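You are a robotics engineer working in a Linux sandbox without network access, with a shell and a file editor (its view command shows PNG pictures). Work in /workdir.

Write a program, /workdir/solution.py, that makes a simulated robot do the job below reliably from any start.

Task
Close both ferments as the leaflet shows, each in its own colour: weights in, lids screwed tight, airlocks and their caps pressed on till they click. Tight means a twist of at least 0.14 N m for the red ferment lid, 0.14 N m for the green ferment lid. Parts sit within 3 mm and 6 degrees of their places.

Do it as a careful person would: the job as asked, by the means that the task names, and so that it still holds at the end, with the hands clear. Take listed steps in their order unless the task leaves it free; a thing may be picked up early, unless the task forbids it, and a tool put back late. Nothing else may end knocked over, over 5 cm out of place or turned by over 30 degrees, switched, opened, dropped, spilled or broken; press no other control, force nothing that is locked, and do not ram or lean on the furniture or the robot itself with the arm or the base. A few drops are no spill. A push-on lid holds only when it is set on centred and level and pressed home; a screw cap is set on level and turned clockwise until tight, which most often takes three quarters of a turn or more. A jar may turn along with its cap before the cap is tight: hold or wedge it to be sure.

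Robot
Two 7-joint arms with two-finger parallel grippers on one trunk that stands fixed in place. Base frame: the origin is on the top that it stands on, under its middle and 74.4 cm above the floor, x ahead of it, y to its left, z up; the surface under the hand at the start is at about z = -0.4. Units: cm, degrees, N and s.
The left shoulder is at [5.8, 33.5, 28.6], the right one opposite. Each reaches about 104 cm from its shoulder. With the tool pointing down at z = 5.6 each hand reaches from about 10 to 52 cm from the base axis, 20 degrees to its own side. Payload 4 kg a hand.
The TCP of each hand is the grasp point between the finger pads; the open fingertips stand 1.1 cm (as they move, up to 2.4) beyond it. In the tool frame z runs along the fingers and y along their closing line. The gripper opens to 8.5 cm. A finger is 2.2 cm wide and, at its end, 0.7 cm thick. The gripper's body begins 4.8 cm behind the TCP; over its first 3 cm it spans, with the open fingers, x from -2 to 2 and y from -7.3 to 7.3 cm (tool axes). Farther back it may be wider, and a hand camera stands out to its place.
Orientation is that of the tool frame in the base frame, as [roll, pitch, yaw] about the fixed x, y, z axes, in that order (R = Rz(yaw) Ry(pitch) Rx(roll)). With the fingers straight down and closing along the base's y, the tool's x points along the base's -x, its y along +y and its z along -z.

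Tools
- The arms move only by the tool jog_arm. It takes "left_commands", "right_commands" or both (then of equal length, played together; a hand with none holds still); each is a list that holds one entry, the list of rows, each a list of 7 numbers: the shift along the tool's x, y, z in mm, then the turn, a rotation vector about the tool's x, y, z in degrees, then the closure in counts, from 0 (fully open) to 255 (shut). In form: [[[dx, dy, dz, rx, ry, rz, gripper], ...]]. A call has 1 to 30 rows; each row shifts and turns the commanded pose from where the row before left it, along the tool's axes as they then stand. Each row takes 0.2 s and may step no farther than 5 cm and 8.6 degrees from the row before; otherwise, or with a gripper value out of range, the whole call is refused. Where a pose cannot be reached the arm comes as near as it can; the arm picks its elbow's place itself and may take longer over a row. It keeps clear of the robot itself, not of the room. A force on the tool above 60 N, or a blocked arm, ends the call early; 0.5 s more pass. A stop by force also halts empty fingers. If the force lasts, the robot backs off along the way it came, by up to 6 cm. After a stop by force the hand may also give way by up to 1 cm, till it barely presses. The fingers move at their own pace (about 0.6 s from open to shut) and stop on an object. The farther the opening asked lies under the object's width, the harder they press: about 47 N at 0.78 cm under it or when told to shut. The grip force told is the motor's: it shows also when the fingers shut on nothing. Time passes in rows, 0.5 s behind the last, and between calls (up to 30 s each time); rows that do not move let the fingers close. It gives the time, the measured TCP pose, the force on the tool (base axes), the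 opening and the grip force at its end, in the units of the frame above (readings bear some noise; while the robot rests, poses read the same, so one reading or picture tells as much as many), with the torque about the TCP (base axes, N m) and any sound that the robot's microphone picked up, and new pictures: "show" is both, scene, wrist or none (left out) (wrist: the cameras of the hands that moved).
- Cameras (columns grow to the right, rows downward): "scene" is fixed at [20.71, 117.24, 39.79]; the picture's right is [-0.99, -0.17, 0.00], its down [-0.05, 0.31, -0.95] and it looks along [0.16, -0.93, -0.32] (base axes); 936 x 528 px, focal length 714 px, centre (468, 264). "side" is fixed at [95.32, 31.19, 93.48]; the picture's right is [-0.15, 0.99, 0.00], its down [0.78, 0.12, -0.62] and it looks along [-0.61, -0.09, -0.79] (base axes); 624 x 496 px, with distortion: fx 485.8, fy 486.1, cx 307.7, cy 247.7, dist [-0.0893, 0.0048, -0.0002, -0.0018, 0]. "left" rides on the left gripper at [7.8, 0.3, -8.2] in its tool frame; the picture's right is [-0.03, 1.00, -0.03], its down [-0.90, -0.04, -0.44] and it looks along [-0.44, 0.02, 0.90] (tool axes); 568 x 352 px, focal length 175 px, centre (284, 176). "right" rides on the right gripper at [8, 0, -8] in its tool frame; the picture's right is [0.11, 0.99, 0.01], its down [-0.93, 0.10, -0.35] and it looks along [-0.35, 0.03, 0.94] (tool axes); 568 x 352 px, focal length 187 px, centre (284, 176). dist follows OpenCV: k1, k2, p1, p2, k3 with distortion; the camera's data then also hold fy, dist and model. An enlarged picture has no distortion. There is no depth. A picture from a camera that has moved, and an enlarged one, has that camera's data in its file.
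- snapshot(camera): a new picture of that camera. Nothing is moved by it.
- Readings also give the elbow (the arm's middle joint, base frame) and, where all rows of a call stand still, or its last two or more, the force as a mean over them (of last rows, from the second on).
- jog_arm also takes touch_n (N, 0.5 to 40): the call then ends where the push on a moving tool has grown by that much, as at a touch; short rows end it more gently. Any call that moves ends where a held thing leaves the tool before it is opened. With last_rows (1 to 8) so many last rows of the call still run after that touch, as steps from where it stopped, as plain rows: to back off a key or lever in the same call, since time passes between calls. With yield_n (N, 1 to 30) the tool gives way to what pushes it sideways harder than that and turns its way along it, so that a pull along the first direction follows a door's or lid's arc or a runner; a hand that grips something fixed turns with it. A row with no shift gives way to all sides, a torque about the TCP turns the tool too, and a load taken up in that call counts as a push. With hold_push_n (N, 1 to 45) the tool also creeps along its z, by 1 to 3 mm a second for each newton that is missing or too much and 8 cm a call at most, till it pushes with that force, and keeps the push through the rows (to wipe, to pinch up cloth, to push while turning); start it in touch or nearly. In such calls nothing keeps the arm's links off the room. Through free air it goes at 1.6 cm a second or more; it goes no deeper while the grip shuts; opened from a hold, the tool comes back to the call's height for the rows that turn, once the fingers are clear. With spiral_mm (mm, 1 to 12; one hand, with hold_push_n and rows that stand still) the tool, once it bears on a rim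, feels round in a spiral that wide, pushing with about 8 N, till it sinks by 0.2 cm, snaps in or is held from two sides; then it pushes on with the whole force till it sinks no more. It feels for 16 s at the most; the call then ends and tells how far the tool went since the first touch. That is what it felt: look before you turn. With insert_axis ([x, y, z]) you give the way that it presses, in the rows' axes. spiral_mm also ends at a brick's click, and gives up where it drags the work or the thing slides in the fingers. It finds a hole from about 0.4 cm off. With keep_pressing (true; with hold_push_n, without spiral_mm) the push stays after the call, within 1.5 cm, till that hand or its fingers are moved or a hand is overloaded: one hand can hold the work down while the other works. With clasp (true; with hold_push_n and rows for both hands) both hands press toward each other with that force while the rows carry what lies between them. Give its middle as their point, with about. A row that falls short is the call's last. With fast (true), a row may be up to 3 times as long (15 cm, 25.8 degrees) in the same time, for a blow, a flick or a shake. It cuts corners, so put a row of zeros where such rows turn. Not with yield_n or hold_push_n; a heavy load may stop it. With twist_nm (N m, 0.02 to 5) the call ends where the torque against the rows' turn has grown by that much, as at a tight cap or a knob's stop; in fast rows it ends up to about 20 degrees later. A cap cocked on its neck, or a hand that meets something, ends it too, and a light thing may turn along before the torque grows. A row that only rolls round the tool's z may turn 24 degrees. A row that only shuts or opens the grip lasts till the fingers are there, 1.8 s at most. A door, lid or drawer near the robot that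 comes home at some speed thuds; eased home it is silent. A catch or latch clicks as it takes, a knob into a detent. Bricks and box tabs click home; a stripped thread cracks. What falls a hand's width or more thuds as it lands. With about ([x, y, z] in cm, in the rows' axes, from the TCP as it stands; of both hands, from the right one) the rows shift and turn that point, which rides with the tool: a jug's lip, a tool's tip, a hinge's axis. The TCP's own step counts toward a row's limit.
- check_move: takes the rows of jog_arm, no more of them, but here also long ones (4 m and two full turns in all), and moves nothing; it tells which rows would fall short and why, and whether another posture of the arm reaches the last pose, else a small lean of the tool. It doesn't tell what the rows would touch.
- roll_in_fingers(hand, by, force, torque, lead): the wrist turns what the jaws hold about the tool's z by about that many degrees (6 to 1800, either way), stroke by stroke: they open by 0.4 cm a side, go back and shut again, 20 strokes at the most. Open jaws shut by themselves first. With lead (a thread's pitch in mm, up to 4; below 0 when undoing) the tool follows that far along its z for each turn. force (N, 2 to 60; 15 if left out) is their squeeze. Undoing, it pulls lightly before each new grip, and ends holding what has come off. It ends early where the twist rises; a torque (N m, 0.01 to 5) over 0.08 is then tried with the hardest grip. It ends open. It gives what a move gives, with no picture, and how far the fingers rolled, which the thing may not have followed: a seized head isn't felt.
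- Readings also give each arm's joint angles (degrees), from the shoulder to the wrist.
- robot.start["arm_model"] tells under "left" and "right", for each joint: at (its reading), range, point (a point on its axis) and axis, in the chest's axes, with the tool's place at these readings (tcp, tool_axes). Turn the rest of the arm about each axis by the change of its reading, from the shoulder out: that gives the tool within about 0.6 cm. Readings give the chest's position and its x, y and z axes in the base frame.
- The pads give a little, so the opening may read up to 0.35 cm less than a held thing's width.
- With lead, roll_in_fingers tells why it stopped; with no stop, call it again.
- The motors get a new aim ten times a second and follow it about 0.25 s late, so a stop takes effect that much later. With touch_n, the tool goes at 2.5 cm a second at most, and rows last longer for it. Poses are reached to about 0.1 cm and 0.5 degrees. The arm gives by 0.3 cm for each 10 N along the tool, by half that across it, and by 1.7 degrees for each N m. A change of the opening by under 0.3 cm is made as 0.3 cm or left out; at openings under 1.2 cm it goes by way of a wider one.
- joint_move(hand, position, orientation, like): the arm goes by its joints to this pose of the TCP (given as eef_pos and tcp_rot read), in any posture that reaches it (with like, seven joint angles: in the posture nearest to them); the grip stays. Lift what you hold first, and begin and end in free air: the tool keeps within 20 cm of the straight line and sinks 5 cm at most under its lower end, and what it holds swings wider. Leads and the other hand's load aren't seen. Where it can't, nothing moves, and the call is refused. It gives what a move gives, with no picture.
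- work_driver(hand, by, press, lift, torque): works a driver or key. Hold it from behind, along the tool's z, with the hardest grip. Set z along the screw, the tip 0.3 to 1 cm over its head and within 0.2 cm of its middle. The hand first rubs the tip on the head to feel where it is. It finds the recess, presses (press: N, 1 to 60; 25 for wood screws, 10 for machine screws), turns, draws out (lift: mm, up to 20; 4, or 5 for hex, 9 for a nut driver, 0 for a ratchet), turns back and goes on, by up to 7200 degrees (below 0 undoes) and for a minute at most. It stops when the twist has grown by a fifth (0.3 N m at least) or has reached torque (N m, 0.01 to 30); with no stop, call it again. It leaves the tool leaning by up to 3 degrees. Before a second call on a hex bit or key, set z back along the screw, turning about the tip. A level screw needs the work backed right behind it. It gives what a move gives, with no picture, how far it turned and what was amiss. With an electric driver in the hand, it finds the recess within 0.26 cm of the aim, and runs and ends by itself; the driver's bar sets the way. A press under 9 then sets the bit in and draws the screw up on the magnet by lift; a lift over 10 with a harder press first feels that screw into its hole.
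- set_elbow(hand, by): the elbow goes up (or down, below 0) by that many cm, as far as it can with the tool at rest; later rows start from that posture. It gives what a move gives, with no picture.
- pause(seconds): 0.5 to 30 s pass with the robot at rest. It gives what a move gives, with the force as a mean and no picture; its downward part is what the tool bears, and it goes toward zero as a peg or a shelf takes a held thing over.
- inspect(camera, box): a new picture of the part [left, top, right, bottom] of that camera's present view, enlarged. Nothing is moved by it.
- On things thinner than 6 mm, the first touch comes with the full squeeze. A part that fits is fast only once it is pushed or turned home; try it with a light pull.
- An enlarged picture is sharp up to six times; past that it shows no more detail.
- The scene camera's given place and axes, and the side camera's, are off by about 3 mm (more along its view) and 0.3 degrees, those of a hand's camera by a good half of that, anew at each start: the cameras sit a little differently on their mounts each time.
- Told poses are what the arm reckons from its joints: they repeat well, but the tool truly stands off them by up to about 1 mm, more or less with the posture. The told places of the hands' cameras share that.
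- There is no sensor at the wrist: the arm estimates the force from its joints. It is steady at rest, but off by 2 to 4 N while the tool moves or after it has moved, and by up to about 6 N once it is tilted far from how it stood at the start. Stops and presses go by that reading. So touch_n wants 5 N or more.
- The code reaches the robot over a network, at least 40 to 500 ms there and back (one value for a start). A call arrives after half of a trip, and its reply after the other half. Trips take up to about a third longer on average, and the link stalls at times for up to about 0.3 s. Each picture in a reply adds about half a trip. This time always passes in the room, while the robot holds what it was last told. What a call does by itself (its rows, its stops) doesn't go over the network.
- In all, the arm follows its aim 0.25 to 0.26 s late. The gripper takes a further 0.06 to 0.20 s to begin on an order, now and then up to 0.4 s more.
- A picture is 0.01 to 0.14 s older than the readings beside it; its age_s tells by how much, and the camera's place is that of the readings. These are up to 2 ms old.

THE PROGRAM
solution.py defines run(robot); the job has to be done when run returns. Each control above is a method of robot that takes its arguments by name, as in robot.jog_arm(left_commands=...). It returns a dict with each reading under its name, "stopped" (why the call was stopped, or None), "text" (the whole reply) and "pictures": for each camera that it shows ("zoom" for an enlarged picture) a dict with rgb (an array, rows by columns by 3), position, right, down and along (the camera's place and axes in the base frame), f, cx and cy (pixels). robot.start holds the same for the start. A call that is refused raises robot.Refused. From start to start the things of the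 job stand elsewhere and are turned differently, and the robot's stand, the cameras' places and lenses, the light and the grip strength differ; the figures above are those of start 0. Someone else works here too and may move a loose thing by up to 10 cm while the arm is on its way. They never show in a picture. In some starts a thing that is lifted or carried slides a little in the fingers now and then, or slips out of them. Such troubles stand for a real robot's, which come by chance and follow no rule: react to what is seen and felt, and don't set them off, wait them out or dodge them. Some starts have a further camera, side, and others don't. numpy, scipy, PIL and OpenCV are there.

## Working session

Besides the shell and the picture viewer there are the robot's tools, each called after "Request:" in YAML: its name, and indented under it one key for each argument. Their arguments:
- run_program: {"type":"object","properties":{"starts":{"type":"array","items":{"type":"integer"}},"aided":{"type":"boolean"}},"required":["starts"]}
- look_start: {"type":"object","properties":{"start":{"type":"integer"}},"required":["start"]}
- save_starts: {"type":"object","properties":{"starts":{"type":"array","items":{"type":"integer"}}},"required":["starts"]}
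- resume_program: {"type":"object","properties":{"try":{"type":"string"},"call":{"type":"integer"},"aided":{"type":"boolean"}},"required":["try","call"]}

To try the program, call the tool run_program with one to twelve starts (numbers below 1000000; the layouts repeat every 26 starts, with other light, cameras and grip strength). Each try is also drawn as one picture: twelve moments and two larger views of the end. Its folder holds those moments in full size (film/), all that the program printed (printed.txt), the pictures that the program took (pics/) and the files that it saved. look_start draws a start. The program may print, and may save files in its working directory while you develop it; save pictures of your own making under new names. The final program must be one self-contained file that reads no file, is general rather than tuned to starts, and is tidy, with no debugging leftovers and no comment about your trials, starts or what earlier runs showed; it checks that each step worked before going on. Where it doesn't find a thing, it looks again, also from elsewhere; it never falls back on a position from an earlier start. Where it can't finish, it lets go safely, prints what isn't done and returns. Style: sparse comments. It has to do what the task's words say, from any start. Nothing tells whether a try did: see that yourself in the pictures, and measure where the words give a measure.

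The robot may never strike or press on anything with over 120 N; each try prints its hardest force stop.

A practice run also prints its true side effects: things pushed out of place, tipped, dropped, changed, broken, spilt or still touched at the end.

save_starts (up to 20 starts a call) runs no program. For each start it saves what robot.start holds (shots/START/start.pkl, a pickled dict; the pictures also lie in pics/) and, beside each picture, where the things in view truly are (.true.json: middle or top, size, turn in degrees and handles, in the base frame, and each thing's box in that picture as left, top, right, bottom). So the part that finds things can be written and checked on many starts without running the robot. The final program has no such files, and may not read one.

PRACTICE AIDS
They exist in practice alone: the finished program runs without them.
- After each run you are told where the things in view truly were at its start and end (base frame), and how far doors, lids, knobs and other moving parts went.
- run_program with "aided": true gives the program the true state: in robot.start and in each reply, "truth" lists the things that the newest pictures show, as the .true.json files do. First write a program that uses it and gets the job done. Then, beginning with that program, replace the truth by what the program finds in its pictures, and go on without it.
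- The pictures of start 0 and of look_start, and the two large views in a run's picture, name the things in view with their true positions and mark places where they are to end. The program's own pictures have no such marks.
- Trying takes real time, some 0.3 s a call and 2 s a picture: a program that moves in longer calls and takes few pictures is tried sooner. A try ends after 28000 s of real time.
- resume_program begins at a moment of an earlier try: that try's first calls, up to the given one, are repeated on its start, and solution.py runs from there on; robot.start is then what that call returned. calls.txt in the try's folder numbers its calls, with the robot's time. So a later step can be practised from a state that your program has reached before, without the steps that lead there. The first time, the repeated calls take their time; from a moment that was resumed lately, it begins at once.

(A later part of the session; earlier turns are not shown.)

```bash
cd /workdir && ls && md5sum solution.py && cat src/15_shapes.py && cat e && cat ed.py 2>/dev/null || cat tmp/ed.py
```

```text
build.py
data
dev
dr.sh
ds.sh
e
ed.py
lg.sh
lib.py
log.txt
mont.py
pics
py
runs
shots
sm.sh
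solution.py
src
src_v1
src_v10
src_v11
src_v2
src_v3
src_v4
src_v5
src_v6
src_v7
src_v8
src_v9
start0
tl.py
tmp
958792936597bb6474a5a5dfa25a713b  solution.py
# ---------------------------------------------------------------- the parts' shapes

class Round:
    """A body of revolution.

    body, core (which shows the colour) and opaque are cylinders (radius, low, high);
    rings (radius, height) are the circles that show as edges, inner ones only through the bore in its foot;
    sure is the share of its outline that has to be found for it to count as seen.
    """

    def __init__(self, body, rings=((1, 0),), core=None, opaque=None, sure=0.55, bore=0, inner=()):
        self.body, self.core, self.sure, self.bore = np.array(body), core or body[0], sure, bore
        self.ends_alike = len(body) == 1
        self.flip = self.core[1] + self.core[2]
        self.opaque = np.array(opaque or body) + [-0.1, 0.1, -0.15]
        self.radius, self.height = self.body[:, 0].max(), self.body[:, 2].max()
        circles = [circle(r, h, int(12 + 8 * r)) for r, h in (*inner, *rings)]
        self.inner_count = sum(map(len, circles[:len(inner)]))
        self.ring_points = np.vstack(circles)
        self.ring_steps = np.vstack([np.cross(UP, c) * 2 * np.pi / len(c) for c in circles])
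        walls = []
        for r, low, high in body:
            heights, step = np.linspace(low, high, int(2 + 1.3 * (high - low)), endpoint=False, retstep=True)
            walls += [(r, side, h + step / 2, step) for h in heights for side in (1, -1)]
        self.walls = np.array(walls)
        self.cloud = np.vstack([circle(r, h, 12) for r, low, high in body
                                for h in np.linspace(low, high, int(2 + (high - low) / 2))])
        r, low, high = self.core
        self.inside = np.vstack([circle(0.7 * r, low + share * (high - low), 5) for share in (0.1, 0.5, 0.9)])

    def hides(self, points, eye, cylinders=None):
        """Whether the body lies between these points and the eye, all in its own frame."""
        ray = eye - points + 1e-6
        hidden = False
        for r, low, high in self.opaque if cylinders is None else cylinders:
            a, b = (low - points[..., 2]) / ray[..., 2], (high - points[..., 2]) / ray[..., 2]
            first, last = np.maximum(np.minimum(a, b), 0), np.minimum(np.maximum(a, b), 1)
            t = np.clip(-dot(points[..., :2], ray[..., :2]) / dot(ray[..., :2], ray[..., :2]), first, last)
            hidden = hidden | (last > first) & (norm(points[..., :2] + t[..., None] * ray[..., :2]) < r)
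        return hidden

    def outline(self, pose, eye):
        """Points on the edges, the step along the edge at each, and which of them face the eye."""
        facing = Pose(pose.p, frame(pose.axis, eye - pose.p))
        eye = facing.inverse().place(eye[None])
        r, side, h, step = self.walls.T
        cos = np.minimum(r / eye[..., 0], 1)
        wall = np.stack(np.broadcast_arrays(r * cos, side * r * np.sqrt(1 - cos ** 2), h), -1)
        rings = np.broadcast_to(self.ring_points, wall.shape[:-2] + self.ring_points.shape)
        points = np.concatenate([rings, wall], -2)
        steps = np.vstack([self.ring_steps, np.outer(step, UP)])
        shown, inner = ~self.hides(points, eye), points[..., :self.inner_count, :]
        crossing = inner + (eye - inner) * inner[..., 2:] / (inner[..., 2:] - np.minimum(eye[..., 2:], 0))
        shown[..., :self.inner_count] = norm(crossing) < self.bore
        return facing.place(points), steps @ facing.rot.swapaxes(-1, -2), shown

    def distance(self, points):
        """Signed distance of points in the body's frame."""
        radial, nearest = norm(points[..., :2]), np.inf
        for r, low, high in self.body:
            out, over = radial - r, np.abs(points[..., 2] - (low + high) / 2) - (high - low) / 2
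            gap = np.hypot(np.maximum(out, 0), np.maximum(over, 0)) + np.minimum(np.maximum(out, over), 0)
            nearest = np.minimum(nearest, gap)
        return nearest

    def underside(self, axis):
        """How far the lowest point lies below the foot."""
        rise = axis[..., 2, None]
        r, low, high = self.body.T
        return (r * np.sqrt(np.maximum(1 - rise ** 2, 0)) - np.minimum(low * rise, high * rise)).max(-1)


class Wire:
    """Straight edges, each given by its two ends."""

    def __init__(self, lines, spacing=1.0):
        lines = [np.linspace(a, b, 2 + int(norm(np.subtract(b, a)) / spacing)) for a, b in lines]
        self.steps = np.vstack([np.diff(line, axis=0) for line in lines])
        self.points = np.vstack([line[1:] for line in lines]) - self.steps / 2

    def outline(self, pose, eye):
        return pose.place(self.points), self.steps @ pose.rot.swapaxes(-1, -2), np.ones(len(self.points), bool)


class Slab(Wire):
    """A flat block with sockets (x, y, shape) standing on it."""

    def __init__(self, length, width, sockets):
        self.half = np.array([length, width, THICK]) / 2
        self.sockets = [(Pose(np.array([x, y, THICK])), shape) for x, y, shape in sockets]
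        corners = np.array([[1, 1, 2], [-1, 1, 2], [-1, -1, 2], [1, -1, 2], [1, 1, 2]])
        self.cloud = corners * self.half
        self.inside = grid([-0.8, -0.3, 0.3, 0.8], [-0.8, 0, 0.8], [2]) * self.half
        super().__init__(itertools.pairwise(corners * (self.half - 0.04)))

    def outline(self, pose, eye):
        pieces = [super().outline(pose, eye)] + [shape.outline(pose @ place, eye) for place, shape in self.sockets]
        return tuple(np.concatenate(column) for column in zip(*pieces))

    def distance(self, points):
        out = np.abs(points - self.half * UP) - self.half
        nearest = norm(np.maximum(out, 0)) + np.minimum(out.max(-1), 0)
        for place, shape in self.sockets:
            nearest = np.minimum(nearest, shape.distance(points - place.p))
        return nearest


PADS = Wire([np.multiply(line, [1, side, 1]) for side in (1, -1) for line in (
    [(-1.108, 4.307, -2.0), (-1.108, 4.307, 0.3)], [(-0.5, 4.307, 1.224), (0.5, 4.307, 1.224)],
    [(0.97, 4.45, 1.075), (0.97, 4.85, 1.075)], [(1.1, 4.979, -0.2), (1.1, 4.979, 0.5)])], 0.1)
THICK = 1.2
RING = Round([(4.1, 0, 2.1)], [(4.08, 2.1), (3.3, 2.1), (4.1, 0)])
HOLDER = Round([(1.1, 0, 1.2)], [(1.1, 1.2), (0.55, 1.2), (1.1, 0)])
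STAND = Slab(22.4, 11, [(-5.6, 0.4, RING), (5.6, 0.4, RING)])
RING_MIDDLE = np.array([[0, 0.4, 0]])
LABEL = grid(np.linspace(-2.9, 2.9, 20), [-5.6, -5.2, -4.8], [0])
BOARD = Slab(25, 18, [(-0.54, 4.7, HOLDER)])
JAR_IN_RING = Round([(4.1, 0, 2.1), (3.0, 2.1, 9.5), (2.64, 10.0, 11.5)],
                    [(4.08, 2.1), (4.1, 0), (2.64, 11.5), (2.38, 11.5), (2.7, 7.84)],
                    opaque=[(4.1, 0, 2.1), (3.0, 0, 7.8)], sure=0.35)
PATCH = Round([(12, 0, 3)], [(3, 0), (9, 0)])
SHAPES = {
    'jar': Round([(3.0, 0.5, 9.5), (2.64, 10.0, 11.5), (2.7, 0, 7.8)],
                 [(2.64, 11.5), (2.38, 11.5), (2.7, 7.84), (1.67, 7.58), (1.67, 0.35), (2.33, 0.35)],
                 core=(2.2, 1, 7.2), opaque=[(2.6, 1, 6.7), (1.67, 0.35, 7.6)], sure=0.35),
    'weight': Round([(2.15, 0, 1.2), (0.69, 1.2, 2.8)],
                    [(2.12, 1.07), (2.09, 0.13), (0.68, 2.69), (0.69, 1.28)],
                    opaque=[(2.15, 0.1, 1.2), (0.69, 1.2, 2.8)]),
    'lid': Round([(3.05, 0, 1.6), (0.9, 1.6, 2.0)],
                 [(3.03, 1.58), (3.05, 0), (2.75, 0), (0.9, 1.97), (0.9, 1.6)],
                 bore=2.72, inner=[(2.75, 1.4), (0.92, 1.2)]),
    'airlock': Round([(0.45, 0, 2.9), (1.6, 2.9, 8.5)],
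                     [(1.6, 8.5), (1.43, 8.5), (1.6, 2.9), (1.62, 5.0), (1.62, 5.6), (0.73, 1.3), (0.3, 0)],
                     core=(1.6, 2.9, 8.5), sure=0.45),
    'bell': Round([(1.05, 0, 3.8)], [(1.04, 3.76), (1.05, 0.01), (0.88, 0)], bore=0.9),
    'cap': Round([(1.91, 0, 1.3)], [(1.85, 1.27), (1.92, 0.97), (1.92, 0), (1.66, 0)], bore=1.65,
                 inner=[(1.66, 1.1)]),
}
#!/bin/bash
cd /workdir; PYTHONPATH=. python3 tmp/e.py && ./py dev/lint.py
def rep(f, a, b, n=1):
    s = open(f).read(); assert s.count(a) == n, (f, s.count(a), a); open(f, 'w').write(s.replace(a, b))
def block(f, start, end, new):
    s = open(f).read(); assert s.count(start) == 1, (f, s.count(start), start); i = s.index(start); j = s.index(end, i + 1) if end else len(s)
    open(f, 'w').write(s[:i] + new + s[j:])
HEAD, CHAIN, SHAPES, VIEW, FIT, WORLD, HAND, PLAN, JOB = (f'src/{n}.py' for n in '00_head 10_chain 15_shapes 20_view 25_fit 30_world 40_hand 50_plan 60_job'.split())
DBG = 'dev/debug.py'
```

```bash
cd /workdir && wc -l src/* && cat src/60_job.py
```

```text
  149 src/00_head.py
  118 src/10_chain.py
  138 src/15_shapes.py
  123 src/20_view.py
  291 src/25_fit.py
  205 src/30_world.py
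  161 src/40_hand.py
  272 src/50_plan.py
  529 src/60_job.py
 1986 total
# ---------------------------------------------------------------- the job

STATIONS = (((32, 53, 49), (34, 41, 0), 25), ((46, 28, 49), (35, 31, 0), 0), ((28, 7, 49), (32, 19, 0), 25))
ASIDE = np.vstack([np.zeros(3), circle(4, 0, 8), circle(8.5, 1, 8), circle(10, 6, 8)])
# How far back and down a level hand may go to see past its fingers.
RETREATS = ((0, 0), (9, 1), (9, 7), (16, 7))
OVER_SEAT = ((3.5, 15), (5, 22))
BEFORE_END = ((2, 16), (5, 20), (9, 17), (9, 30), (16, 22))
CARRIERS = {None: (RING, LEVEL), 'jar': (JAR_IN_RING, SIDEWAYS), 'lid': (SHAPES['lid'], LEVEL),
            'airlock': (SHAPES['airlock'], (1, 1, 1, 0.3, 0.3, 1))}
# Where the fingertips can bear on a part: the height of its top and the opening that meets it.
TOPS = {'lid': (1.6, 3.7), 'airlock': (8.5, 2.4), 'cap': (1.3, 1.6)}
# A jar that slides in the fingers is still held by its neck.
SQUEEZE, NECK = 0.9, 5.3
TIGHT = 0.14
THREAD, THREAD_RISE, STROKE = 450, 0.5, 250
TRIES = 8


class Job:
    def __init__(self, robot):
        self.robot, self.readings = robot, dict(robot.start)
        self.hands = [Hand(robot, self.readings, side) for side in ('left', 'right')]
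        self.hands[0].other, self.hands[1].other = self.hands[::-1]
        self.world = World([hand.chain.shoulder for hand in self.hands])
        self.surveys, self.lost = 0, True

    # ------------------------------------------------------------ moving about

    def unwind(self, hand):
        """Rows let the elbow sag sideways by degrees; set it upright where there is room to."""
        def way_up():
            return np.linspace(hand.read('joint angles'), hand.posture, 9)

        if abs(hand.read('joint angles')[2]) < 25:
            return
        # From far down, a move by the joints would swing the tool wide.
        if norm(np.ptp(hand.chain.forward(way_up()).p, axis=0)) > 1.5:
            hand.raise_elbow()
        if clearance(self.world, hand, way_up()).min() > 1.5:
            hand.swing_to(hand.pose, hand.posture)

    def drive(self, hand, postures, by_joints):
        """Go through the postures leg by leg; tell whether the arm kept to them."""
        for first in range(0, len(postures) - 1, 16):
            leg = postures[first:first + 17]
            path = hand.chain.forward(leg)
            # Rows leave it open which way a straight wrist will bend.
            if by_joints or np.abs(leg[:, 5]).min() < 10:
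                stopped = any(hand.swing_to(path[i], leg[i]) for i in range(len(leg) - 1, 0, -4)[::-1])
            else:
                stopped = hand.follow(path)
            if stopped:
                raise Lost(f'the {hand.side} hand met something on its way')
            if not hand.pose.near(path[-1], 0.9, 1.5):
                return False
            self.unwind(hand)
        return True

    def travel(self, hand, goal):
        chain = hand.chain
        for by_joints in (False, True, False):
            postures = np.vstack([chain.nearest(goal, hand.posture), chain.easiest(goal)])
            posture = postures[np.argmin(chain.strain(postures) + [0, 1])]
            if chain.slack(posture) < 0:
                break
            if self.drive(hand, route(self.world, hand, posture), by_joints):
                return
        raise Setback(f'out of reach for the {hand.side} hand')

    def park(self, hand):
        place = np.array([18, 72, 40]) * hand.mirror
        rest = Pose(place, frame(-UP, place - hand.chain.shoulder))
        if not hand.pose.near(rest, 3, 12):
            self.travel(hand, rest)

    def ease(self, hand, goal, speed=1.5, touch=8):
        """Move gently toward the goal till something is touched; return how far it still is."""
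        way = unit(goal.p - hand.pose.p)
        for _ in range(4):
            before = hand.pose.p
            if not hand.line(goal, speed, touch_n=touch) or (hand.pose.p - before) @ way < 0.1:
                break
        return (goal.p - hand.pose.p) @ way

    # ------------------------------------------------------------ looking

    def survey(self):
        """Look over the whole bench, from a little elsewhere each time."""
        panoramas, triples = [], []
        elsewhere = min(self.surveys, 1) * 5 * direction(90, 137 * (self.surveys - 1))
        self.surveys += 1
        for hand in self.hands:
            if hand.pose.p[2] < 35:
                hand.line(Pose(at_height(hand.pose.p, 37), hand.pose.rot))
        for hand in self.hands:
            self.park(hand.other)
            hand.opening = OPEN
            for eye, aim, pitch in STATIONS:
                rot = frame(np.subtract(aim, eye) * hand.mirror, X) @ turn(Y, 10)
                eye = eye * hand.mirror + elsewhere
                self.travel(hand, Pose(eye - rot @ hand.mount.p, rot))
                if hand.correction is ORIGIN:
                    hand.calibrate()
                panoramas.append(hand.panorama())
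                rot = rot @ turn(Y, pitch)
                triples.append([])
                for shift in (0, -7 * X, 7 * Y * hand.mirror):
                    hand.line(Pose(eye + shift - rot @ hand.mount.p, rot))
                    triples[-1].append(hand.snapshot())
        self.world.read_furniture(panoramas)
        self.world.read_parts(panoramas)
        del panoramas
        self.world.read_clutter([surface_points(triple, self.world.table) for triple in triples])
        self.lost = False

    def onlooker(self, point, rings):
        """The hand that looks most easily at this point, open and with the other out of its way."""
        hand = min(self.hands, key=lambda hand: np.sort(effort(hand, overlooks(hand, point, rings)))[25])
        self.park(hand.other)
        hand.grip(OPEN)
        return hand

    def watch(self, hand, shape, pose, tools, count=2, margin=1.2, without=(), endwise=False):
        views = []
        for tool in vantages(self.world, hand, shape, pose, tools, count, [hand.part, *without], endwise):
            self.travel(hand, tool)
            views.append(hand.look(shape, pose, margin))
        return views

    def hunt(self, part):
        """Search the surroundings of where the part was last, and failing that the whole bench."""
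        if part.pose:
            spot, rings = Pose(at_height(part.middle, self.world.table + THICK)), [(5, 39), (14, 39)]
            hand = self.onlooker(spot.p, rings)
            views = self.watch(hand, PATCH, spot, overlooks(hand, spot.p, rings), 3, without=self.world.parts.values())
            fit = self.world.seek(part, views, spot.p[:2, None] + [-17, 17])
            if fit.match > 0.85 * part.shape.sure:
                part.pose, part.astray = fit.pose, False
                return
        self.survey()
        if not part.pose:
            raise Setback(f'the {part} is not in sight')

    def confirm(self, part, views):
        """Measure a loose part in close views; tell whether it is still there in the last of them."""
        shape = part.shape
        ways = [part.pose] if part.lies_either_way else [part.pose, flipped(shape, part.pose)]
        fits = [polish(shape, way, views) for way in ways]
        fit = max(fits, key=lambda fit: fit.match - 0.1 * (fit.pose.axis[2] < -0.2))
        fit = refine(shape, fit.pose, views, start=0.1)
        newest = refine(shape, fit.pose, views[-1:], FIXED, start=0.05)
        if min(fit.match, 1.3 * newest.match) < shape.sure or tint_of(shape, fit.pose, part.colour, views) < 0.15:
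            return False
        pose = part.pose = fit.pose
        if shape.ends_alike and not part.lies_either_way:
            mouth_up = pose if pose.axis[2] < 0 else flipped(shape, pose)
            pose = mouth_up if openness(shape, mouth_up, views) > 0 else flipped(shape, mouth_up)
        if angle(pose.axis, UP) < (1.5 if part.kind == 'airlock' else 7):
            pose = refine(shape, Pose(pose.at(shape.height / 2) - shape.height / 2 * UP), views, LEVEL, start=0.1).pose
        part.pose = pose
        return pose.p[2] - shape.underside(pose.axis) > self.world.table - 0.7

    def tell_ends(self, part):
        """Look at both ends of a lying part, and turn its pose round if need be."""
        shape, ways, views = part.shape, [part.pose, flipped(part.shape, part.pose)], []
        for way in ways:
            point = part.middle - (11 + shape.height / 2) * way.axis
            hand = self.onlooker(point, BEFORE_END)
            tools = overlooks(hand, point, BEFORE_END)
            views += self.watch(hand, shape, way, tools, 1, shape.height / 3 + 0.5, [part], endwise=True)
        if shape.ends_alike:
            scores = [openness(shape, track(shape, way, [view], 0.5, 6).pose, [view]) for way, view in zip(ways, views)]
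        else:
            scores = [track(shape, way, views, starts=5).match for way in ways]
        part.pose = ways[np.argmax(scores)]

    def check_load(self, hand):
        shape = hand.part.shape
        fit = fit_held(shape, hand.pose, hand.held, hand.look(shape, hand.load, with_load=False))
        if fit.match < 0.85 * shape.sure:
            raise Setback(f'the {hand.part} has slid in the fingers')
        hand.held = hand.pose.inverse() @ fit.pose

    def check_carrier(self, hand, part, hover):
        """Measure what the part goes onto, with the arm that brings it."""
        world, carrier = self.world, self.world.carrier(part)
        shape, loose = CARRIERS[SEATS[part.kind][0]]
        pose = carrier.pose if carrier else world.ring(part.ferment)
        ahead = at_height(hover.axis, 0)
        tools = hover.shifted(np.vstack([ASIDE - back * ahead - down * norm(ahead) * UP for back, down in RETREATS]))
        fit = realign(shape, pose, self.watch(hand, shape, pose, tools, without=world.stack(part.ferment)), loose)
        if fit.match < shape.sure:
            raise Lost(f'the place for the {part} is not where it was')
        shift = fit.pose.p - pose.p
        for other in world.stack(part.ferment):
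            other.pose = fit.pose if other is carrier else other.pose.shifted(shift)
        if not carrier:
            world.stand = world.stand.shifted(shift)

    def is_seated(self, hand, part):
        shape, seat = part.shape, self.world.seat(part)
        hand.grip(OPEN)
        tools = overlooks(hand, seat.at(shape.height), OVER_SEAT)
        views = self.watch(hand, shape, seat, tools, without=[part, *self.world.stack(part.ferment)])
        if part.kind == 'bell':
            airlock = self.world.carrier(part)
            airlock.pose = realign(airlock.shape, airlock.pose, views, SIDEWAYS).pose
        fit = refine(shape, self.world.seat(part), views, SIDEWAYS)
        if fit.match < 0.75 * shape.sure or norm(fit.pose.p - self.world.seat(part).p) > 0.5:
            return False
        part.pose = fit.pose
        return True

    # ------------------------------------------------------------ taking and setting down

    def approach(self, part):
        """Get a hand over the part, looking closely, till plan and sight agree."""
        if part.lies_either_way:
            self.tell_ends(part)
        pick, views = choose_pick(self.world, self.hands, part), []
        hand = pick.hand
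        self.park(hand.other)
        hand.opening = OPEN
        for count in (3 if part.kind == 'jar' else 2, 1, 1):
            views = views[-2:] + self.watch(hand, part.shape, part.pose, pick.hover.shifted(ASIDE), count, 1.5, [part])
            if not self.confirm(part, views):
                part.false_places.append(part.middle)
                raise Setback(f'the {part} is not where it was')
            pick = choose_pick(self.world, [hand], part)
            if hand.pose.near(pick.hover, 12, 35):
                break
        self.travel(hand, pick.hover)
        return pick

    def take(self, part):
        pick = self.approach(part)
        hand, grasp, shape = pick.hand, pick.grasp, part.shape
        hand.opening = pick.opening
        above = pick.tool.advanced(-max(reach(pick.opening) - grasp.held.place(shape.cloud)[:, 2].min() + 0.8, 2))
        hand.trim(above)
        last = refine(shape, part.pose, [hand.look(shape, part.pose)], RESTING, Pose(part.middle), 0.1)
        if last.match < 0.6 * shape.sure:
            raise Setback(f'the {part} has moved')
        if self.ease(hand, pick.tool, 2.5) > 0.35:
            part.bumps.extend(pick.tool.place(fingertips(grasp.width)))
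            raise Setback(f'the fingers met something beside the {part}')
        hand.grip(min(grasp.width, NECK) - SQUEEZE)
        if not -0.5 < hand.width - grasp.width < 0.15:
            part.bumps.extend(pick.tool.place(fingertips(grasp.width)))
            raise Setback(f'the fingers did not close on the {part}')
        part.bumps.clear()
        foot = (hand.pose.inverse() @ part.pose).p
        hand.part, hand.held, hand.taken_at = part, Pose(foot * [1, 0, 1], grasp.held.rot), hand.pose
        hand.line(hand.pose.shifted(5 * UP), 6)
        return pick

    def let_go(self, hand, slack=1.4, clear=3.0):
        """Open the fingers and draw them back clear of the part."""
        back = reach(hand.width) - hand.held.place(hand.part.shape.cloud)[:, 2].min()
        hand.release(hand.width + slack)
        hand.line(hand.pose.advanced(-back - clear), 6)

    def put(self, hand, tool):
        self.travel(hand, tool.shifted(5 * UP))
        if self.ease(hand, tool.shifted(0.7 * UP), 2.5) < 0.3:
            self.ease(hand, tool.shifted(-0.5 * UP), 1, 6)
        self.let_go(hand, 2.4)

    def set_down(self, hand):
        """Set the held part down in a free place; tell whether it stands as it was held."""
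        part = hand.part
        with contextlib.suppress(Setback):
            self.check_load(hand)
        spots = free_spots(self.world, hand, part)
        _, tool, rest = resting_place(self.world, hand, part, hand.held, hand.width, spots)
        if tool is None:
            raise Setback(f'no room to set the {part} down')
        self.put(hand, tool)
        upright, part.pose = angle(part.pose.axis, UP) < 10, rest
        return upright

    # ------------------------------------------------------------ fitting

    def line_up(self, hand):
        """Bring the held part just over its seat; return the tool's pose with the part let in."""
        world, part = self.world, hand.part
        goal = goal_of(world, part, hand.held, hand.width)
        _, tool = fitting(world, hand, part, hand.held, hand.width)
        rise = part.entry - (goal.p - world.seat(part).p) @ goal.axis
        self.check_carrier(hand, part, tool.shifted((rise + 4) * UP))
        for gap in (2.5, 0.7):
            goal = goal_of(world, part, hand.held, hand.width)
            tool = Pose(goal.p, swing(hand.load.axis, goal.axis) @ hand.load.rot) @ hand.held.inverse()
            if gap > 1:
                self.travel(hand, tool.shifted((rise + gap) * goal.axis))
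                self.check_load(hand)
        hand.trim(tool.shifted((rise + gap) * goal.axis))
        return tool

    def shortfall(self, hand):
        seat = self.world.seat(hand.part)
        return (hand.load.p - seat.p) @ seat.axis

    def lower_in(self, hand, tool):
        part = hand.part
        over = 0 if part.kind == 'bell' else 0.1
        if self.ease(hand, tool.shifted(-over * UP), 1.2) > over + 0.35:
            return False
        if part.kind != 'jar':
            hand.trim(Pose(at_height(tool.p, hand.pose.p[2] + over), tool.rot))
        self.let_go(hand, 0.55 if part.kind == 'weight' else 1.4)
        if not self.is_seated(hand, part):
            raise Setback(f'the {part} does not sit in its place')
        return True

    def walk(self, hand, bell, move):
        """Shift a bell inside its airlock: one fingertip tips it a little and pivots it on its rim."""
        opening, tipping = 3.5, 0.15 * unit(np.cross(UP, move))
        from_tip = Pose(np.array([0, opening / 2 + 0.5, reach(opening)])).inverse()
        top = self.world.seat(bell).at(bell.shape.height)
        tools = Pose(top - (move + tipping) / 2, frame(-UP, tipping)).spun([0, 180]) @ from_tip
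        costs = effort(hand, tools) + crowding(self.world, tools, opening, [bell, *self.world.stack(bell.ferment)])
        tool, hand.opening = tools[costs.argmin()], opening
        self.travel(hand, tool.advanced(-5))
        hand.trim(tool.advanced(-2))
        if self.ease(hand, tool.advanced(0.4), 0.8, 5) < 0.8:
            rows = np.arange(25)[:, None]
            pressed, tipped, pivoted = ramp(rows, 0, 3), ramp(rows, 3, 7) - ramp(rows, 19, 24), ramp(rows, 8, 18)
            tips = (hand.pose @ from_tip.inverse()).shifted(pivoted * move + tipped * tipping - 0.14 * pressed * UP)
            hand.follow(tips.spun(-pivoted[:, 0] * np.degrees(norm(move) / bell.shape.radius)) @ from_tip)
        hand.line(hand.pose.advanced(-0.5), 0.5)
        self.lift_off(hand)

    def centre(self, bell):
        hand = min(self.hands, key=lambda hand: norm(hand.pose.p - bell.middle))
        for leeway in np.linspace(0.15, 0.24, 7):
            move = at_height(self.world.seat(bell).p - bell.pose.p, 0)
            if norm(move) < leeway:
                return
            self.walk(hand, bell, move)
            if not self.is_seated(hand, bell):
                break
        raise Setback(f'the {bell} does not come to the middle')

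    def bear_on(self, hand, part):
        """Set the fingertips on top of a part; return how far it stands above its seat."""
        top, opening = TOPS[part.kind]
        tool = Pose(self.world.seat(part).at(top + reach(opening)), frame(-UP, hand.pose.rot[:, 0] + 0.01 * X))
        hand.grip(opening)
        if not hand.pose.near(tool, 6, 10):
            tool = tool.spun(YAWS[effort(hand, tool.spun(YAWS)).argmin()])
            self.travel(hand, tool.advanced(-3))
        hand.trim(tool.advanced(-1))
        self.ease(hand, tool.advanced(0.6), 1)
        return hand.pose.p[2] - tool.p[2]

    def lift_off(self, hand):
        clear = hand.pose.advanced(-4.5)
        if hand.line(clear, 8):
            hand.line(clear, 8)

    def wind_back(self, hand, lid, wanted):
        """Turn the empty hand back till it has this much room clockwise; return what it has."""
        for _ in range(2):
            back = min(wanted - turning_room(self.world, hand, lid), turning_room(self.world, hand, lid, -1))
            if back > 10:
                rows = int(back / 20) + 1
                hand.jog([[0, 0, 0, 0, 0, -back / rows]] * rows)
        self.unwind(hand)
        return turning_room(self.world, hand, lid)

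    def wind(self, hand, lid, degrees):
        """Turn the lid clockwise by its rim, stroke by stroke, pressing it on its thread."""
        grasp, seat = GRASPS['lid'][0], self.world.seat(lid)
        while degrees > 1:
            hand.grip(grasp.width + 1.4)
            stroke = degrees / np.ceil(degrees / STROKE)
            stroke = min(stroke, max(self.wind_back(hand, lid, stroke + 20), 40))
            foot = at_height(seat.p, seat.p[2] + np.clip(lid.pose.p[2] - seat.p[2], 0, THREAD_RISE))
            hand.trim(Pose(foot + grasp.held.p[2] * UP, frame(-UP, hand.pose.rot[:, 0])))
            hand.part, hand.held = lid, grasp.held
            hand.grip(grasp.width - SQUEEZE)
            axis = Pose(hand.load.p)
            turns = axis.spun(-np.linspace(0, stroke, int(stroke / 8) + 2)) @ axis.inverse()
            hand.follow(turns @ hand.pose, hold_push_n=13)
            self.let_go(hand, clear=2.5)
            degrees -= stroke

    def tighten(self, hand, lid):
        """Wedge the jar in its ring by bearing on the lid while turning it; return the twist and its height."""
        def twist(**options):
            hand.jog([[0, 0, 0, 0, 0, 3]] * 4, **options)
            return hand.read('moment')[2]

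        room = self.wind_back(hand, lid, 190)
        idle = np.mean([twist() for _ in range(4)])
        height, torques = self.bear_on(hand, lid), [0]
        for _ in range(np.clip(room // 12 - 4, 5, 10)):
            torque = twist(hold_push_n=35, keep_pressing=True) - idle
            if hand.read('contact_force')[2] > 25:
                torques.append(torque)
            if len(torques) > 4 and np.mean(torques[-3:]) > 1.8 * TIGHT:
                break
        self.lift_off(hand)
        return np.mean(torques[-3:]), height

    def screw_on(self, hand, tool):
        lid = hand.part
        # Let go just short of its thread, the lid centres itself without jolting the weight in the jar.
        if self.ease(hand, tool.shifted((THREAD_RISE + 0.4) * UP), 0.8) > 0.25:
            return False
        self.let_go(hand, clear=2.5)
        for degrees, margin, leeway in ((THREAD + 15, 1.5, 0.3), (STROKE, 1.25, 0.4), (THREAD, 1, 0.55)):
            with contextlib.suppress(Setback):
                self.wind(hand, lid, degrees)
                torque, height = self.tighten(hand, lid)
                if torque > margin * TIGHT and height < leeway:
                    return True
        lid.tries = TRIES
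        raise Setback(f'the {lid} does not come tight')

    def press_on(self, hand, tool):
        part, hand.clicked = hand.part, False
        self.ease(hand, tool, 0.8)
        if self.shortfall(hand) > part.entry - 0.25 and not hand.clicked:
            return False
        way = (-self.world.seat(part).axis @ hand.pose.rot).tolist()
        for force in (15, 24):
            if not hand.clicked:
                hand.jog(np.zeros((6, 6)), hold_push_n=force, insert_axis=way)
        self.let_go(hand)
        if not hand.clicked:
            self.bear_on(hand, part)
            for force in (32, 45, 45):
                if not hand.clicked:
                    hand.jog(np.zeros((8, 6)), hold_push_n=force)
            self.lift_off(hand)
        if not hand.clicked:
            raise Setback(f'the {part} does not click')
        return True

    def fit(self, part):
        for _ in range(4):
            pick = self.take(part)
            if pick.rest is None:
                break
            if not self.set_down(pick.hand):
                self.hunt(part)
        else:
            raise Setback(f'the {part} does not come to lie so that it can be fitted')
        hand = pick.hand
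        join = {'lid': self.screw_on, 'airlock': self.press_on, 'cap': self.press_on}.get(part.kind, self.lower_in)
        for _ in range(3):
            if join(hand, self.line_up(hand)):
                return
            hand.line(hand.pose.shifted((part.entry + 2) * UP), 5)
        raise Setback(f'the {part} does not go in')

    # ------------------------------------------------------------ the whole

    def free(self, hand):
        """Put down whatever the hand holds, and get it clear."""
        if hand.part:
            with contextlib.suppress(Setback, self.robot.Refused):
                self.set_down(hand)
        if hand.part:
            with contextlib.suppress(Setback, self.robot.Refused):
                self.put(hand, hand.taken_at)
        if hand.part:
            with contextlib.suppress(Dropped):
                self.ease(hand, hand.pose.shifted((self.world.table - hand.pose.p[2]) * UP), 2)
            hand.release(hand.width + 1.4)
        if hand.pose.p[2] < self.world.table + 26:
            hand.grip(hand.width + 0.6)
            hand.line(hand.pose.advanced(-5), 8)

    def fell_in(self, part):
        """Whether a part that only has to lie in its place has got there by itself."""
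        seat = self.world.seat(part)
        if part.kind in TOPS or not part.pose or norm((part.middle - seat.p)[:2]) > 2:
            return False
        return self.is_seated(self.onlooker(seat.at(part.shape.height), OVER_SEAT), part)

    def attempt(self, part):
        after_survey = self.lost
        try:
            if self.lost:
                self.survey()
            if not self.fell_in(part):
                if part.astray:
                    self.hunt(part)
                self.fit(part)
            if part.kind == 'bell':
                self.centre(part)
            part.pose, part.fitted = self.world.seat(part), True
        except (Setback, self.robot.Refused) as setback:
            print(f'Setback: {setback}.')
            part.tries, part.astray = part.tries + 1, True
            for hand in self.hands:
                self.free(hand)
            self.lost |= isinstance(setback, Lost) or part.tries % 3 == 0
            if isinstance(setback, Lost) and after_survey and part.kind == 'weight':
                self.world.carrier(part).fitted = False

    def next_part(self):
        undone = [part for part in self.world.parts.values() if not part.fitted]
        given_up = {part.ferment for part in undone if part.tries >= TRIES}
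        return next((part for part in undone if part.ferment not in given_up), None)

    def review(self, cap):
        """See that a finished ferment still stands with its cap on."""
        with contextlib.suppress(Setback, self.robot.Refused):
            cap.fitted = cap.fitted and self.is_seated(self.onlooker(cap.middle, OVER_SEAT), cap)

    def run(self):
        while part := self.next_part():
            self.attempt(part)
        for colour in COLOURS:
            self.review(self.world.parts[colour, 'cap'])
        for hand in self.hands:
            with contextlib.suppress(Setback, self.robot.Refused):
                self.park(hand)
        undone = [str(part) for part in self.world.parts.values() if not part.fitted]
        print(f"Not done: {', '.join(undone)}." if undone else 'Both ferments are closed.')


def run(robot):
    Job(robot).run()
```

```bash
cd /workdir && cat src/30_world.py && cat dev/heldvar.py && ls dev data
```

```text
# ---------------------------------------------------------------- what is where

BENCH = ((2, 64), (-76, 82))
COLOURS = ('red', 'green')
ARM_POST = Round([(7, -2, 1), (5.2, 0, 21), (6.5, 21, 36)])
MAST = [(Round([(8, -2, 12)]), ORIGIN), (Round([(3, 0, 80)]), Pose(10 * UP, turn(Y, -16)))]
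# Each kind of part: what carries it, the height of its foot on that, and how far it slides in.
SEATS = {
    'jar': (None, 0.2, 1.9),
    'weight': ('jar', 7.83, 3.67),
    'lid': ('jar', 10.22, 1.28),
    'airlock': ('lid', 0.78, 1.22),
    'bell': ('airlock', 3.22, 5.28),
    'cap': ('airlock', 7.67, 0.83),
}


@dataclass(eq=False)
class Part:
    kind: str
    ferment: str
    pose: Pose = None
    fitted: bool = False
    astray: bool = False
    tries: int = 0
    false_places: list = field(default_factory=list)
    bumps: list = field(default_factory=list)

    @property
    def shape(self):
        return SHAPES[self.kind]

    @property
    def colour(self):
        return 'pale' if self.kind in ('weight', 'bell') else self.ferment

    @property
    def entry(self):
        return SEATS[self.kind][2]

    @property
    def middle(self):
        return self.pose.at(self.shape.height / 2)

    @property
    def lies_either_way(self):
        """Whether its ends can't be told apart from above."""
        return self.kind in ('jar', 'bell', 'cap') and abs(self.pose.axis[2]) < 0.5

    def __str__(self):
        return f"{self.ferment} ferment's {self.kind}"


class World:
    """The table, the stand, the boards, the parts, and all other things as a field of distances."""

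    CELL, CORNER, SIZE = 0.7, np.array([-10, -95, -3]), (140, 272, 60)

    def __init__(self, shoulders):
        self.parts = {(colour, kind): Part(kind, colour) for kind in SHAPES for colour in COLOURS}
        self.posts = [(ARM_POST, Pose(at_height(shoulder, 0))) for shoulder in shoulders] + MAST
        self.table, self.stand, self.boards = 0, None, []
        self.sockets = {}
        self.clutter = np.full(self.SIZE, 50, np.float32)

    def ring(self, colour):
        return self.stand @ self.sockets[colour][0]

    def carrier(self, part):
        return self.parts.get((part.ferment, SEATS[part.kind][0]))

    def stack(self, colour):
        return [part for part in self.parts.values() if part.fitted and part.ferment == colour]

    def seat(self, part):
        carrier = self.carrier(part)
        return (carrier.pose if carrier else self.ring(part.ferment)) @ Pose(SEATS[part.kind][1] * UP)

    def read_furniture(self, views):
        stands = find_slabs(STAND, views, BENCH, (-0.9, 0.1), 3)
        if not stands or stands[0].match < 0.4:
            raise Setback('the stand is not in sight')

        def redder_first(stand):
            labels = np.array([(stand @ place).place(LABEL) for place, _ in STAND.sockets])
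            hues = [sample(view.hues()[0], view.project(labels)).mean(1) for view in views if view.shows(labels).all()]
            return sum(first - second for first, second in hues)

        ways = [stands[0].pose @ Pose(np.zeros(3), turn(UP, yaw)) for yaw in (0, 180)]
        ways[1] = ways[1].shifted(ways[0].place(RING_MIDDLE)[0] - ways[1].place(RING_MIDDLE)[0])
        self.stand = refine(STAND, max(ways, key=lambda way: abs(redder_first(way))), views, LEVEL).pose
        self.sockets = dict(zip(COLOURS, STAND.sockets[::1 if redder_first(self.stand) > 0 else -1]))
        self.table = self.stand.p[2]
        self.boards = []
        for fit in find_slabs(BOARD, views, BENCH, [self.table], 7):
            apart = all(norm(fit.pose.p - slab.p) > 12 for slab in [self.stand, *self.boards])
            if apart and fit.match > 0.45 and tint_of(BOARD, fit.pose, 'pale', views) < 0.3:
                self.boards.append(Pose(at_height(fit.pose.p, self.table), fit.pose.rot))
        del self.boards[len(COLOURS):]
        for part in self.parts.values():
            if part.fitted:
                part.pose = self.seat(part)

    def perches(self):
        """The tops of what is on the stand, where a falling part may come to rest."""
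        for colour in COLOURS:
            tops = [part.pose.at(part.shape.height) for part in self.stack(colour)]
            yield max([self.ring(colour).at(RING.height), *tops], key=lambda top: top[2])

    def sinking(self, shape, pose):
        """How deep a part at this pose would be in the table or a board."""
        under = at_height(pose.at(shape.height / 2), self.table + THICK / 2)
        on_board = any(BOARD.distance(board.inverse().place(under[None]))[0] < -0.5 for board in self.boards)
        return self.table + on_board * THICK * (abs(pose.axis[2]) > 0.95) + shape.underside(pose.axis) - pose.p[2]

    def seek(self, part, views, area):
        """Search these views for a loose part, away from where the others are."""
        shape, others = part.shape, [other for other in self.parts.values() if other.pose and other is not part]

        def doubt(place):
            taken = any(other.shape.distance(other.pose.inverse().place(place[None]))[0] < 0.1 for other in others)
            refuted = sum(norm(place - false) < 2 for false in part.false_places)
            remote = min(norm((place - slab.p)[:2]) for slab in [self.stand, *self.boards])
            return taken + 0.12 * refuted + 0.015 * max(remote - 20, 0) * (not part.tries)

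        def merit(result):
            score, fit = result
            overturned = fit.pose.axis[2] < -0.2 and area is BENCH and not part.tries
            unlikely = overturned + ramp(self.sinking(shape, fit.pose), 0.4, 1.2)
            return score - doubt(fit.pose.at(shape.height / 2)) - 0.2 * unlikely

        zones = [(area, self.table)]
        if part.tries:
            zones += [(top[:2, None] + [-5, 5], top[2] - THICK) for top in self.perches()]
        results = [result for zone in zones for result in search(shape, part.colour, views, *zone, doubt)]
        if not results:
            return Fit(None, 0)
        rough = max(results, key=merit)[1]
        return max(rough, polish(shape, rough.pose, nearest_views(views, rough.pose.at(shape.height / 2))))

    def read_parts(self, views):
        loose = [part for part in self.parts.values() if not part.fitted]
        for part in loose:
            part.pose = None
        for kind in ('lid', 'weight', 'cap', 'jar', 'airlock', 'bell'):
            pair = [part for part in loose if part.kind == kind]
            for part in pair:
                best = Fit(None, 0.75 * part.shape.sure)
                for area in [BENCH, *(board.p[:2, None] + [-17, 17] for board in self.boards)]:
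                    if best.match < 1.1 * part.shape.sure:
                        best = max(best, self.seek(part, views, area))
                part.pose = best.pose
            if len(pair) == 2 and all(part.colour == 'pale' and part.pose for part in pair):
                first, second = pair
                if (first.pose.p - second.pose.p) @ (self.ring(first.ferment).p - self.ring(second.ferment).p) < 0:
                    first.pose, second.pose = second.pose, first.pose
        for part in loose:
            part.astray = not part.pose or part.pose.axis[2] < -0.2

    def read_clutter(self, clouds):
        """Raise obstacles from these clouds of surface points; a small one has to show in two of them."""
        self.clutter[:] = 50
        counts = np.zeros(self.SIZE, np.float32)
        footprints = []
        for points in clouds:
            points = points[points[:, 2] > self.table + 1]
            beside_stand = STAND.distance(self.stand.inverse().place(points) * [1, 1, 0]) > 0
            points = points[beside_stand & (self.gaps(points, floor=False) > 2)]
            cells = np.rint((points - self.CORNER) / self.CELL).astype(int)
            cells = cells[((cells >= 0) & (cells < self.SIZE)).all(1)]
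            np.add.at(counts, tuple(cells.T), 1)
            footprints.append(tuple(cells.T[:2]))
        solid = (counts > 0) & (27 * ndimage.uniform_filter(counts, 3) > 5.5)
        levels = np.arange(self.SIZE[2])
        tops = ndimage.grey_closing((solid * levels).max(2), (3, 9))
        patches, count = ndimage.label(tops, np.ones((3, 3)))
        witnesses = sum(np.bincount(patches[cells], minlength=count + 1) > 9 for cells in footprints)
        tops[(np.bincount(patches.ravel()) < np.where(witnesses > 1, 12, 100))[patches]] = 0
        free = levels >= tops[..., None] + (tops[..., None] > 0)
        outside, inside = (np.float32(ndimage.distance_transform_edt(side, self.CELL)) for side in (free, ~free))
        self.clutter = np.where(free, outside, self.CELL - inside)

    def gaps(self, points, without=(), floor=True, posts=True):
        """The distance from each point to the nearest thing, as far as 6 cm."""
        flat = points.reshape(-1, 3)
        cells = (flat - self.CORNER) / self.CELL
        gaps = np.minimum(ndimage.map_coordinates(self.clutter, cells.T, order=1, mode='nearest'), 6)
        if floor:
            gaps = np.minimum(gaps, flat[:, 2] - self.table)
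        bodies = [(part.shape, part.pose) for part in self.parts.values() if part.pose and part not in without]
        bodies += [(STAND, self.stand)] * bool(self.stand) + [(BOARD, board) for board in self.boards]
        for shape, pose in bodies + self.posts * posts:
            corners = pose.place(shape.cloud)
            near = ((flat > corners.min(0) - 6) & (flat < corners.max(0) + 6)).all(1)
            gaps[near] = np.minimum(gaps[near], shape.distance(pose.inverse().place(flat[near])))
        return gaps.reshape(points.shape[:-1])

    def hides(self, points, eyes, without):
        """Which points lie behind other parts, for each of the eyes."""
        hidden = np.zeros((len(eyes), len(points)), bool)
        for part in self.parts.values():
            if part.pose and part not in without:
                into = part.pose.inverse()
                hidden |= part.shape.hides(into.place(points), into.place(eyes)[:, None], part.shape.body)
        return hidden
import pickle,sys
from lib import *
from multiprocessing import Pool
cv2.setNumThreads(1)
np.set_printoptions(precision=2,suppress=True,linewidth=200)
D=pickle.load(open('data/heldjars.pkl','rb'))
for t,h,v in pickle.load(open('data/held334.pkl','rb')): D.append(('334','g',t,h,v,dict(centre=(t@h).at(5.75),tilt=0)))
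B=[(3.0, 0.5, 9.5), (2.64, 10.0, 11.5)]; TOP=[(2.64, 11.5), (2.38, 11.5), (2.7, 7.84), (1.67, 7.58)]; BOT=[(1.67, 0.35), (2.33, 0.35)]
def J(b,r): return Round(B+b,TOP+r,core=(2.2, 1, 7.2), opaque=[(2.6, 1, 6.7), (1.67, 0.35, 7.6)], sure=0.35)
VAR=eval(sys.argv[1])
def one(a):
    k,i=a; run,name,tool,held,v,t=D[i]; pr=tool@held
    f=fit_held(VAR[k],tool,held,v)
    still=t['tilt']<=1 and norm(pr.at(5.75)-t['centre'])<.25
    return still,tool.rot[2,0]<-.6,norm((f.pose.p-pr.p)[:2]),norm((f.pose.at(5.75)-t['centre'])[:2]),abs(f.pose.at(5.75)-t['centre'])[2],f.match,abs(angle(f.pose.axis,UP)-t['tilt'])
with Pool(2) as p:
  for k in VAR:
    r=np.array(p.map(one,[(k,i) for i in range(len(D))])); s,u=r[:,0]>0,r[:,1]>0
    print(k,*['| %s %d foot %.2f/%.2f mid %.2f/%.2f z %.2f/%.2f tilt %.1f m %.2f/%.2f'%(n,m.sum(),*[x for c in (2,3,4) for x in (np.sqrt((r[m,c]**2).mean()),r[m,c].max())],np.sqrt((r[m,6]**2).mean()),r[m,5].mean(),r[m,5].min()) for n,m in (('under',s&u),('other',s&~u),('slid',~s))],sep='\n  ',flush=True)
data:
corr0.pkl
corr1.pkl
corr11.pkl
corr12.pkl
corr13.pkl
corr17.pkl
corr19.pkl
corr2.pkl
corr3.pkl
corr4.pkl
corr5.pkl
corr6.pkl
corr7.pkl
corr8.pkl
corr9.pkl
held334.pkl
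heldjars.pkl
layouts.pkl
moves.pkl
pts10.pkl
pts14.pkl
pts15.pkl
pts18.pkl
pts33.pkl
pts37.pkl
rings.pkl
survey0.pkl
survey1.pkl
survey11.pkl
survey12.pkl
survey13.pkl
survey17.pkl
survey19.pkl
survey2.pkl
survey3.pkl
survey4.pkl
survey5.pkl
survey6.pkl
survey7.pkl
survey8.pkl
survey9.pkl
sv
sv_018_start16_0.pkl
sv_018_start17_0.pkl
sv_018_start1_0.pkl
sv_019_start3_0.pkl
sv_019_start3_1.pkl
sv_019_start3_2.pkl
sv_019_start3_3.pkl
sv_019_start8_0.pkl
sv_019_start8_1.pkl
sv_019_start8_2.pkl
sv_019_start8_3.pkl
sv_019_start8_4.pkl
sv_019_start8_5.pkl
sv_020_start2_0.pkl
sv_020_start4_0.pkl
sv_020_start5_0.pkl
sv_020_start7_0.pkl
sv_020_start8_0.pkl
sv_022_start11_0.pkl
sv_022_start11_1.pkl
sv_022_start11_2.pkl
sv_022_start11_3.pkl
sv_022_start11_4.pkl
sv_022_start11_5.pkl
sv_022_start11_6.pkl
sv_022_start12_0.pkl
sv_022_start13_0.pkl
sv_022_start14_0.pkl
sv_022_start15_0.pkl
sv_022_start6_0.pkl
sv_022_start9_0.pkl
world0.pkl
world1.pkl
world10.pkl
world11.pkl
world12.pkl
world13.pkl
world14.pkl
world15.pkl
world17.pkl
world18.pkl
world19.pkl
world2.pkl
world3.pkl
world33.pkl
world37.pkl
world4.pkl
world5.pkl
world6.pkl
world7.pkl
world8.pkl
world9.pkl

dev:
base0.py
base1.py
cast.py
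cfg.py
debug.py
drop.py
dry.py
ds.py
e1.py
e2.py
e3.py
e4.py
e5.py
e6.py
e7.py
e8.py
e9.py
flip.py
frompics.py
heldvar.py
ik.py
layouts.py
lint.py
logx.py
meas.py
probe.py
probe2.py
probe3.py
rec.py
rect.py
rect2.py
replay.py
ringset.py
sm.py
st.py
survey0.py
survey1.py
sv.py
t_cast.py
t_conf.py
t_held.py
t_seek.py
tq.py
vis0.py
why.py
wt.py
wtrack.py
```

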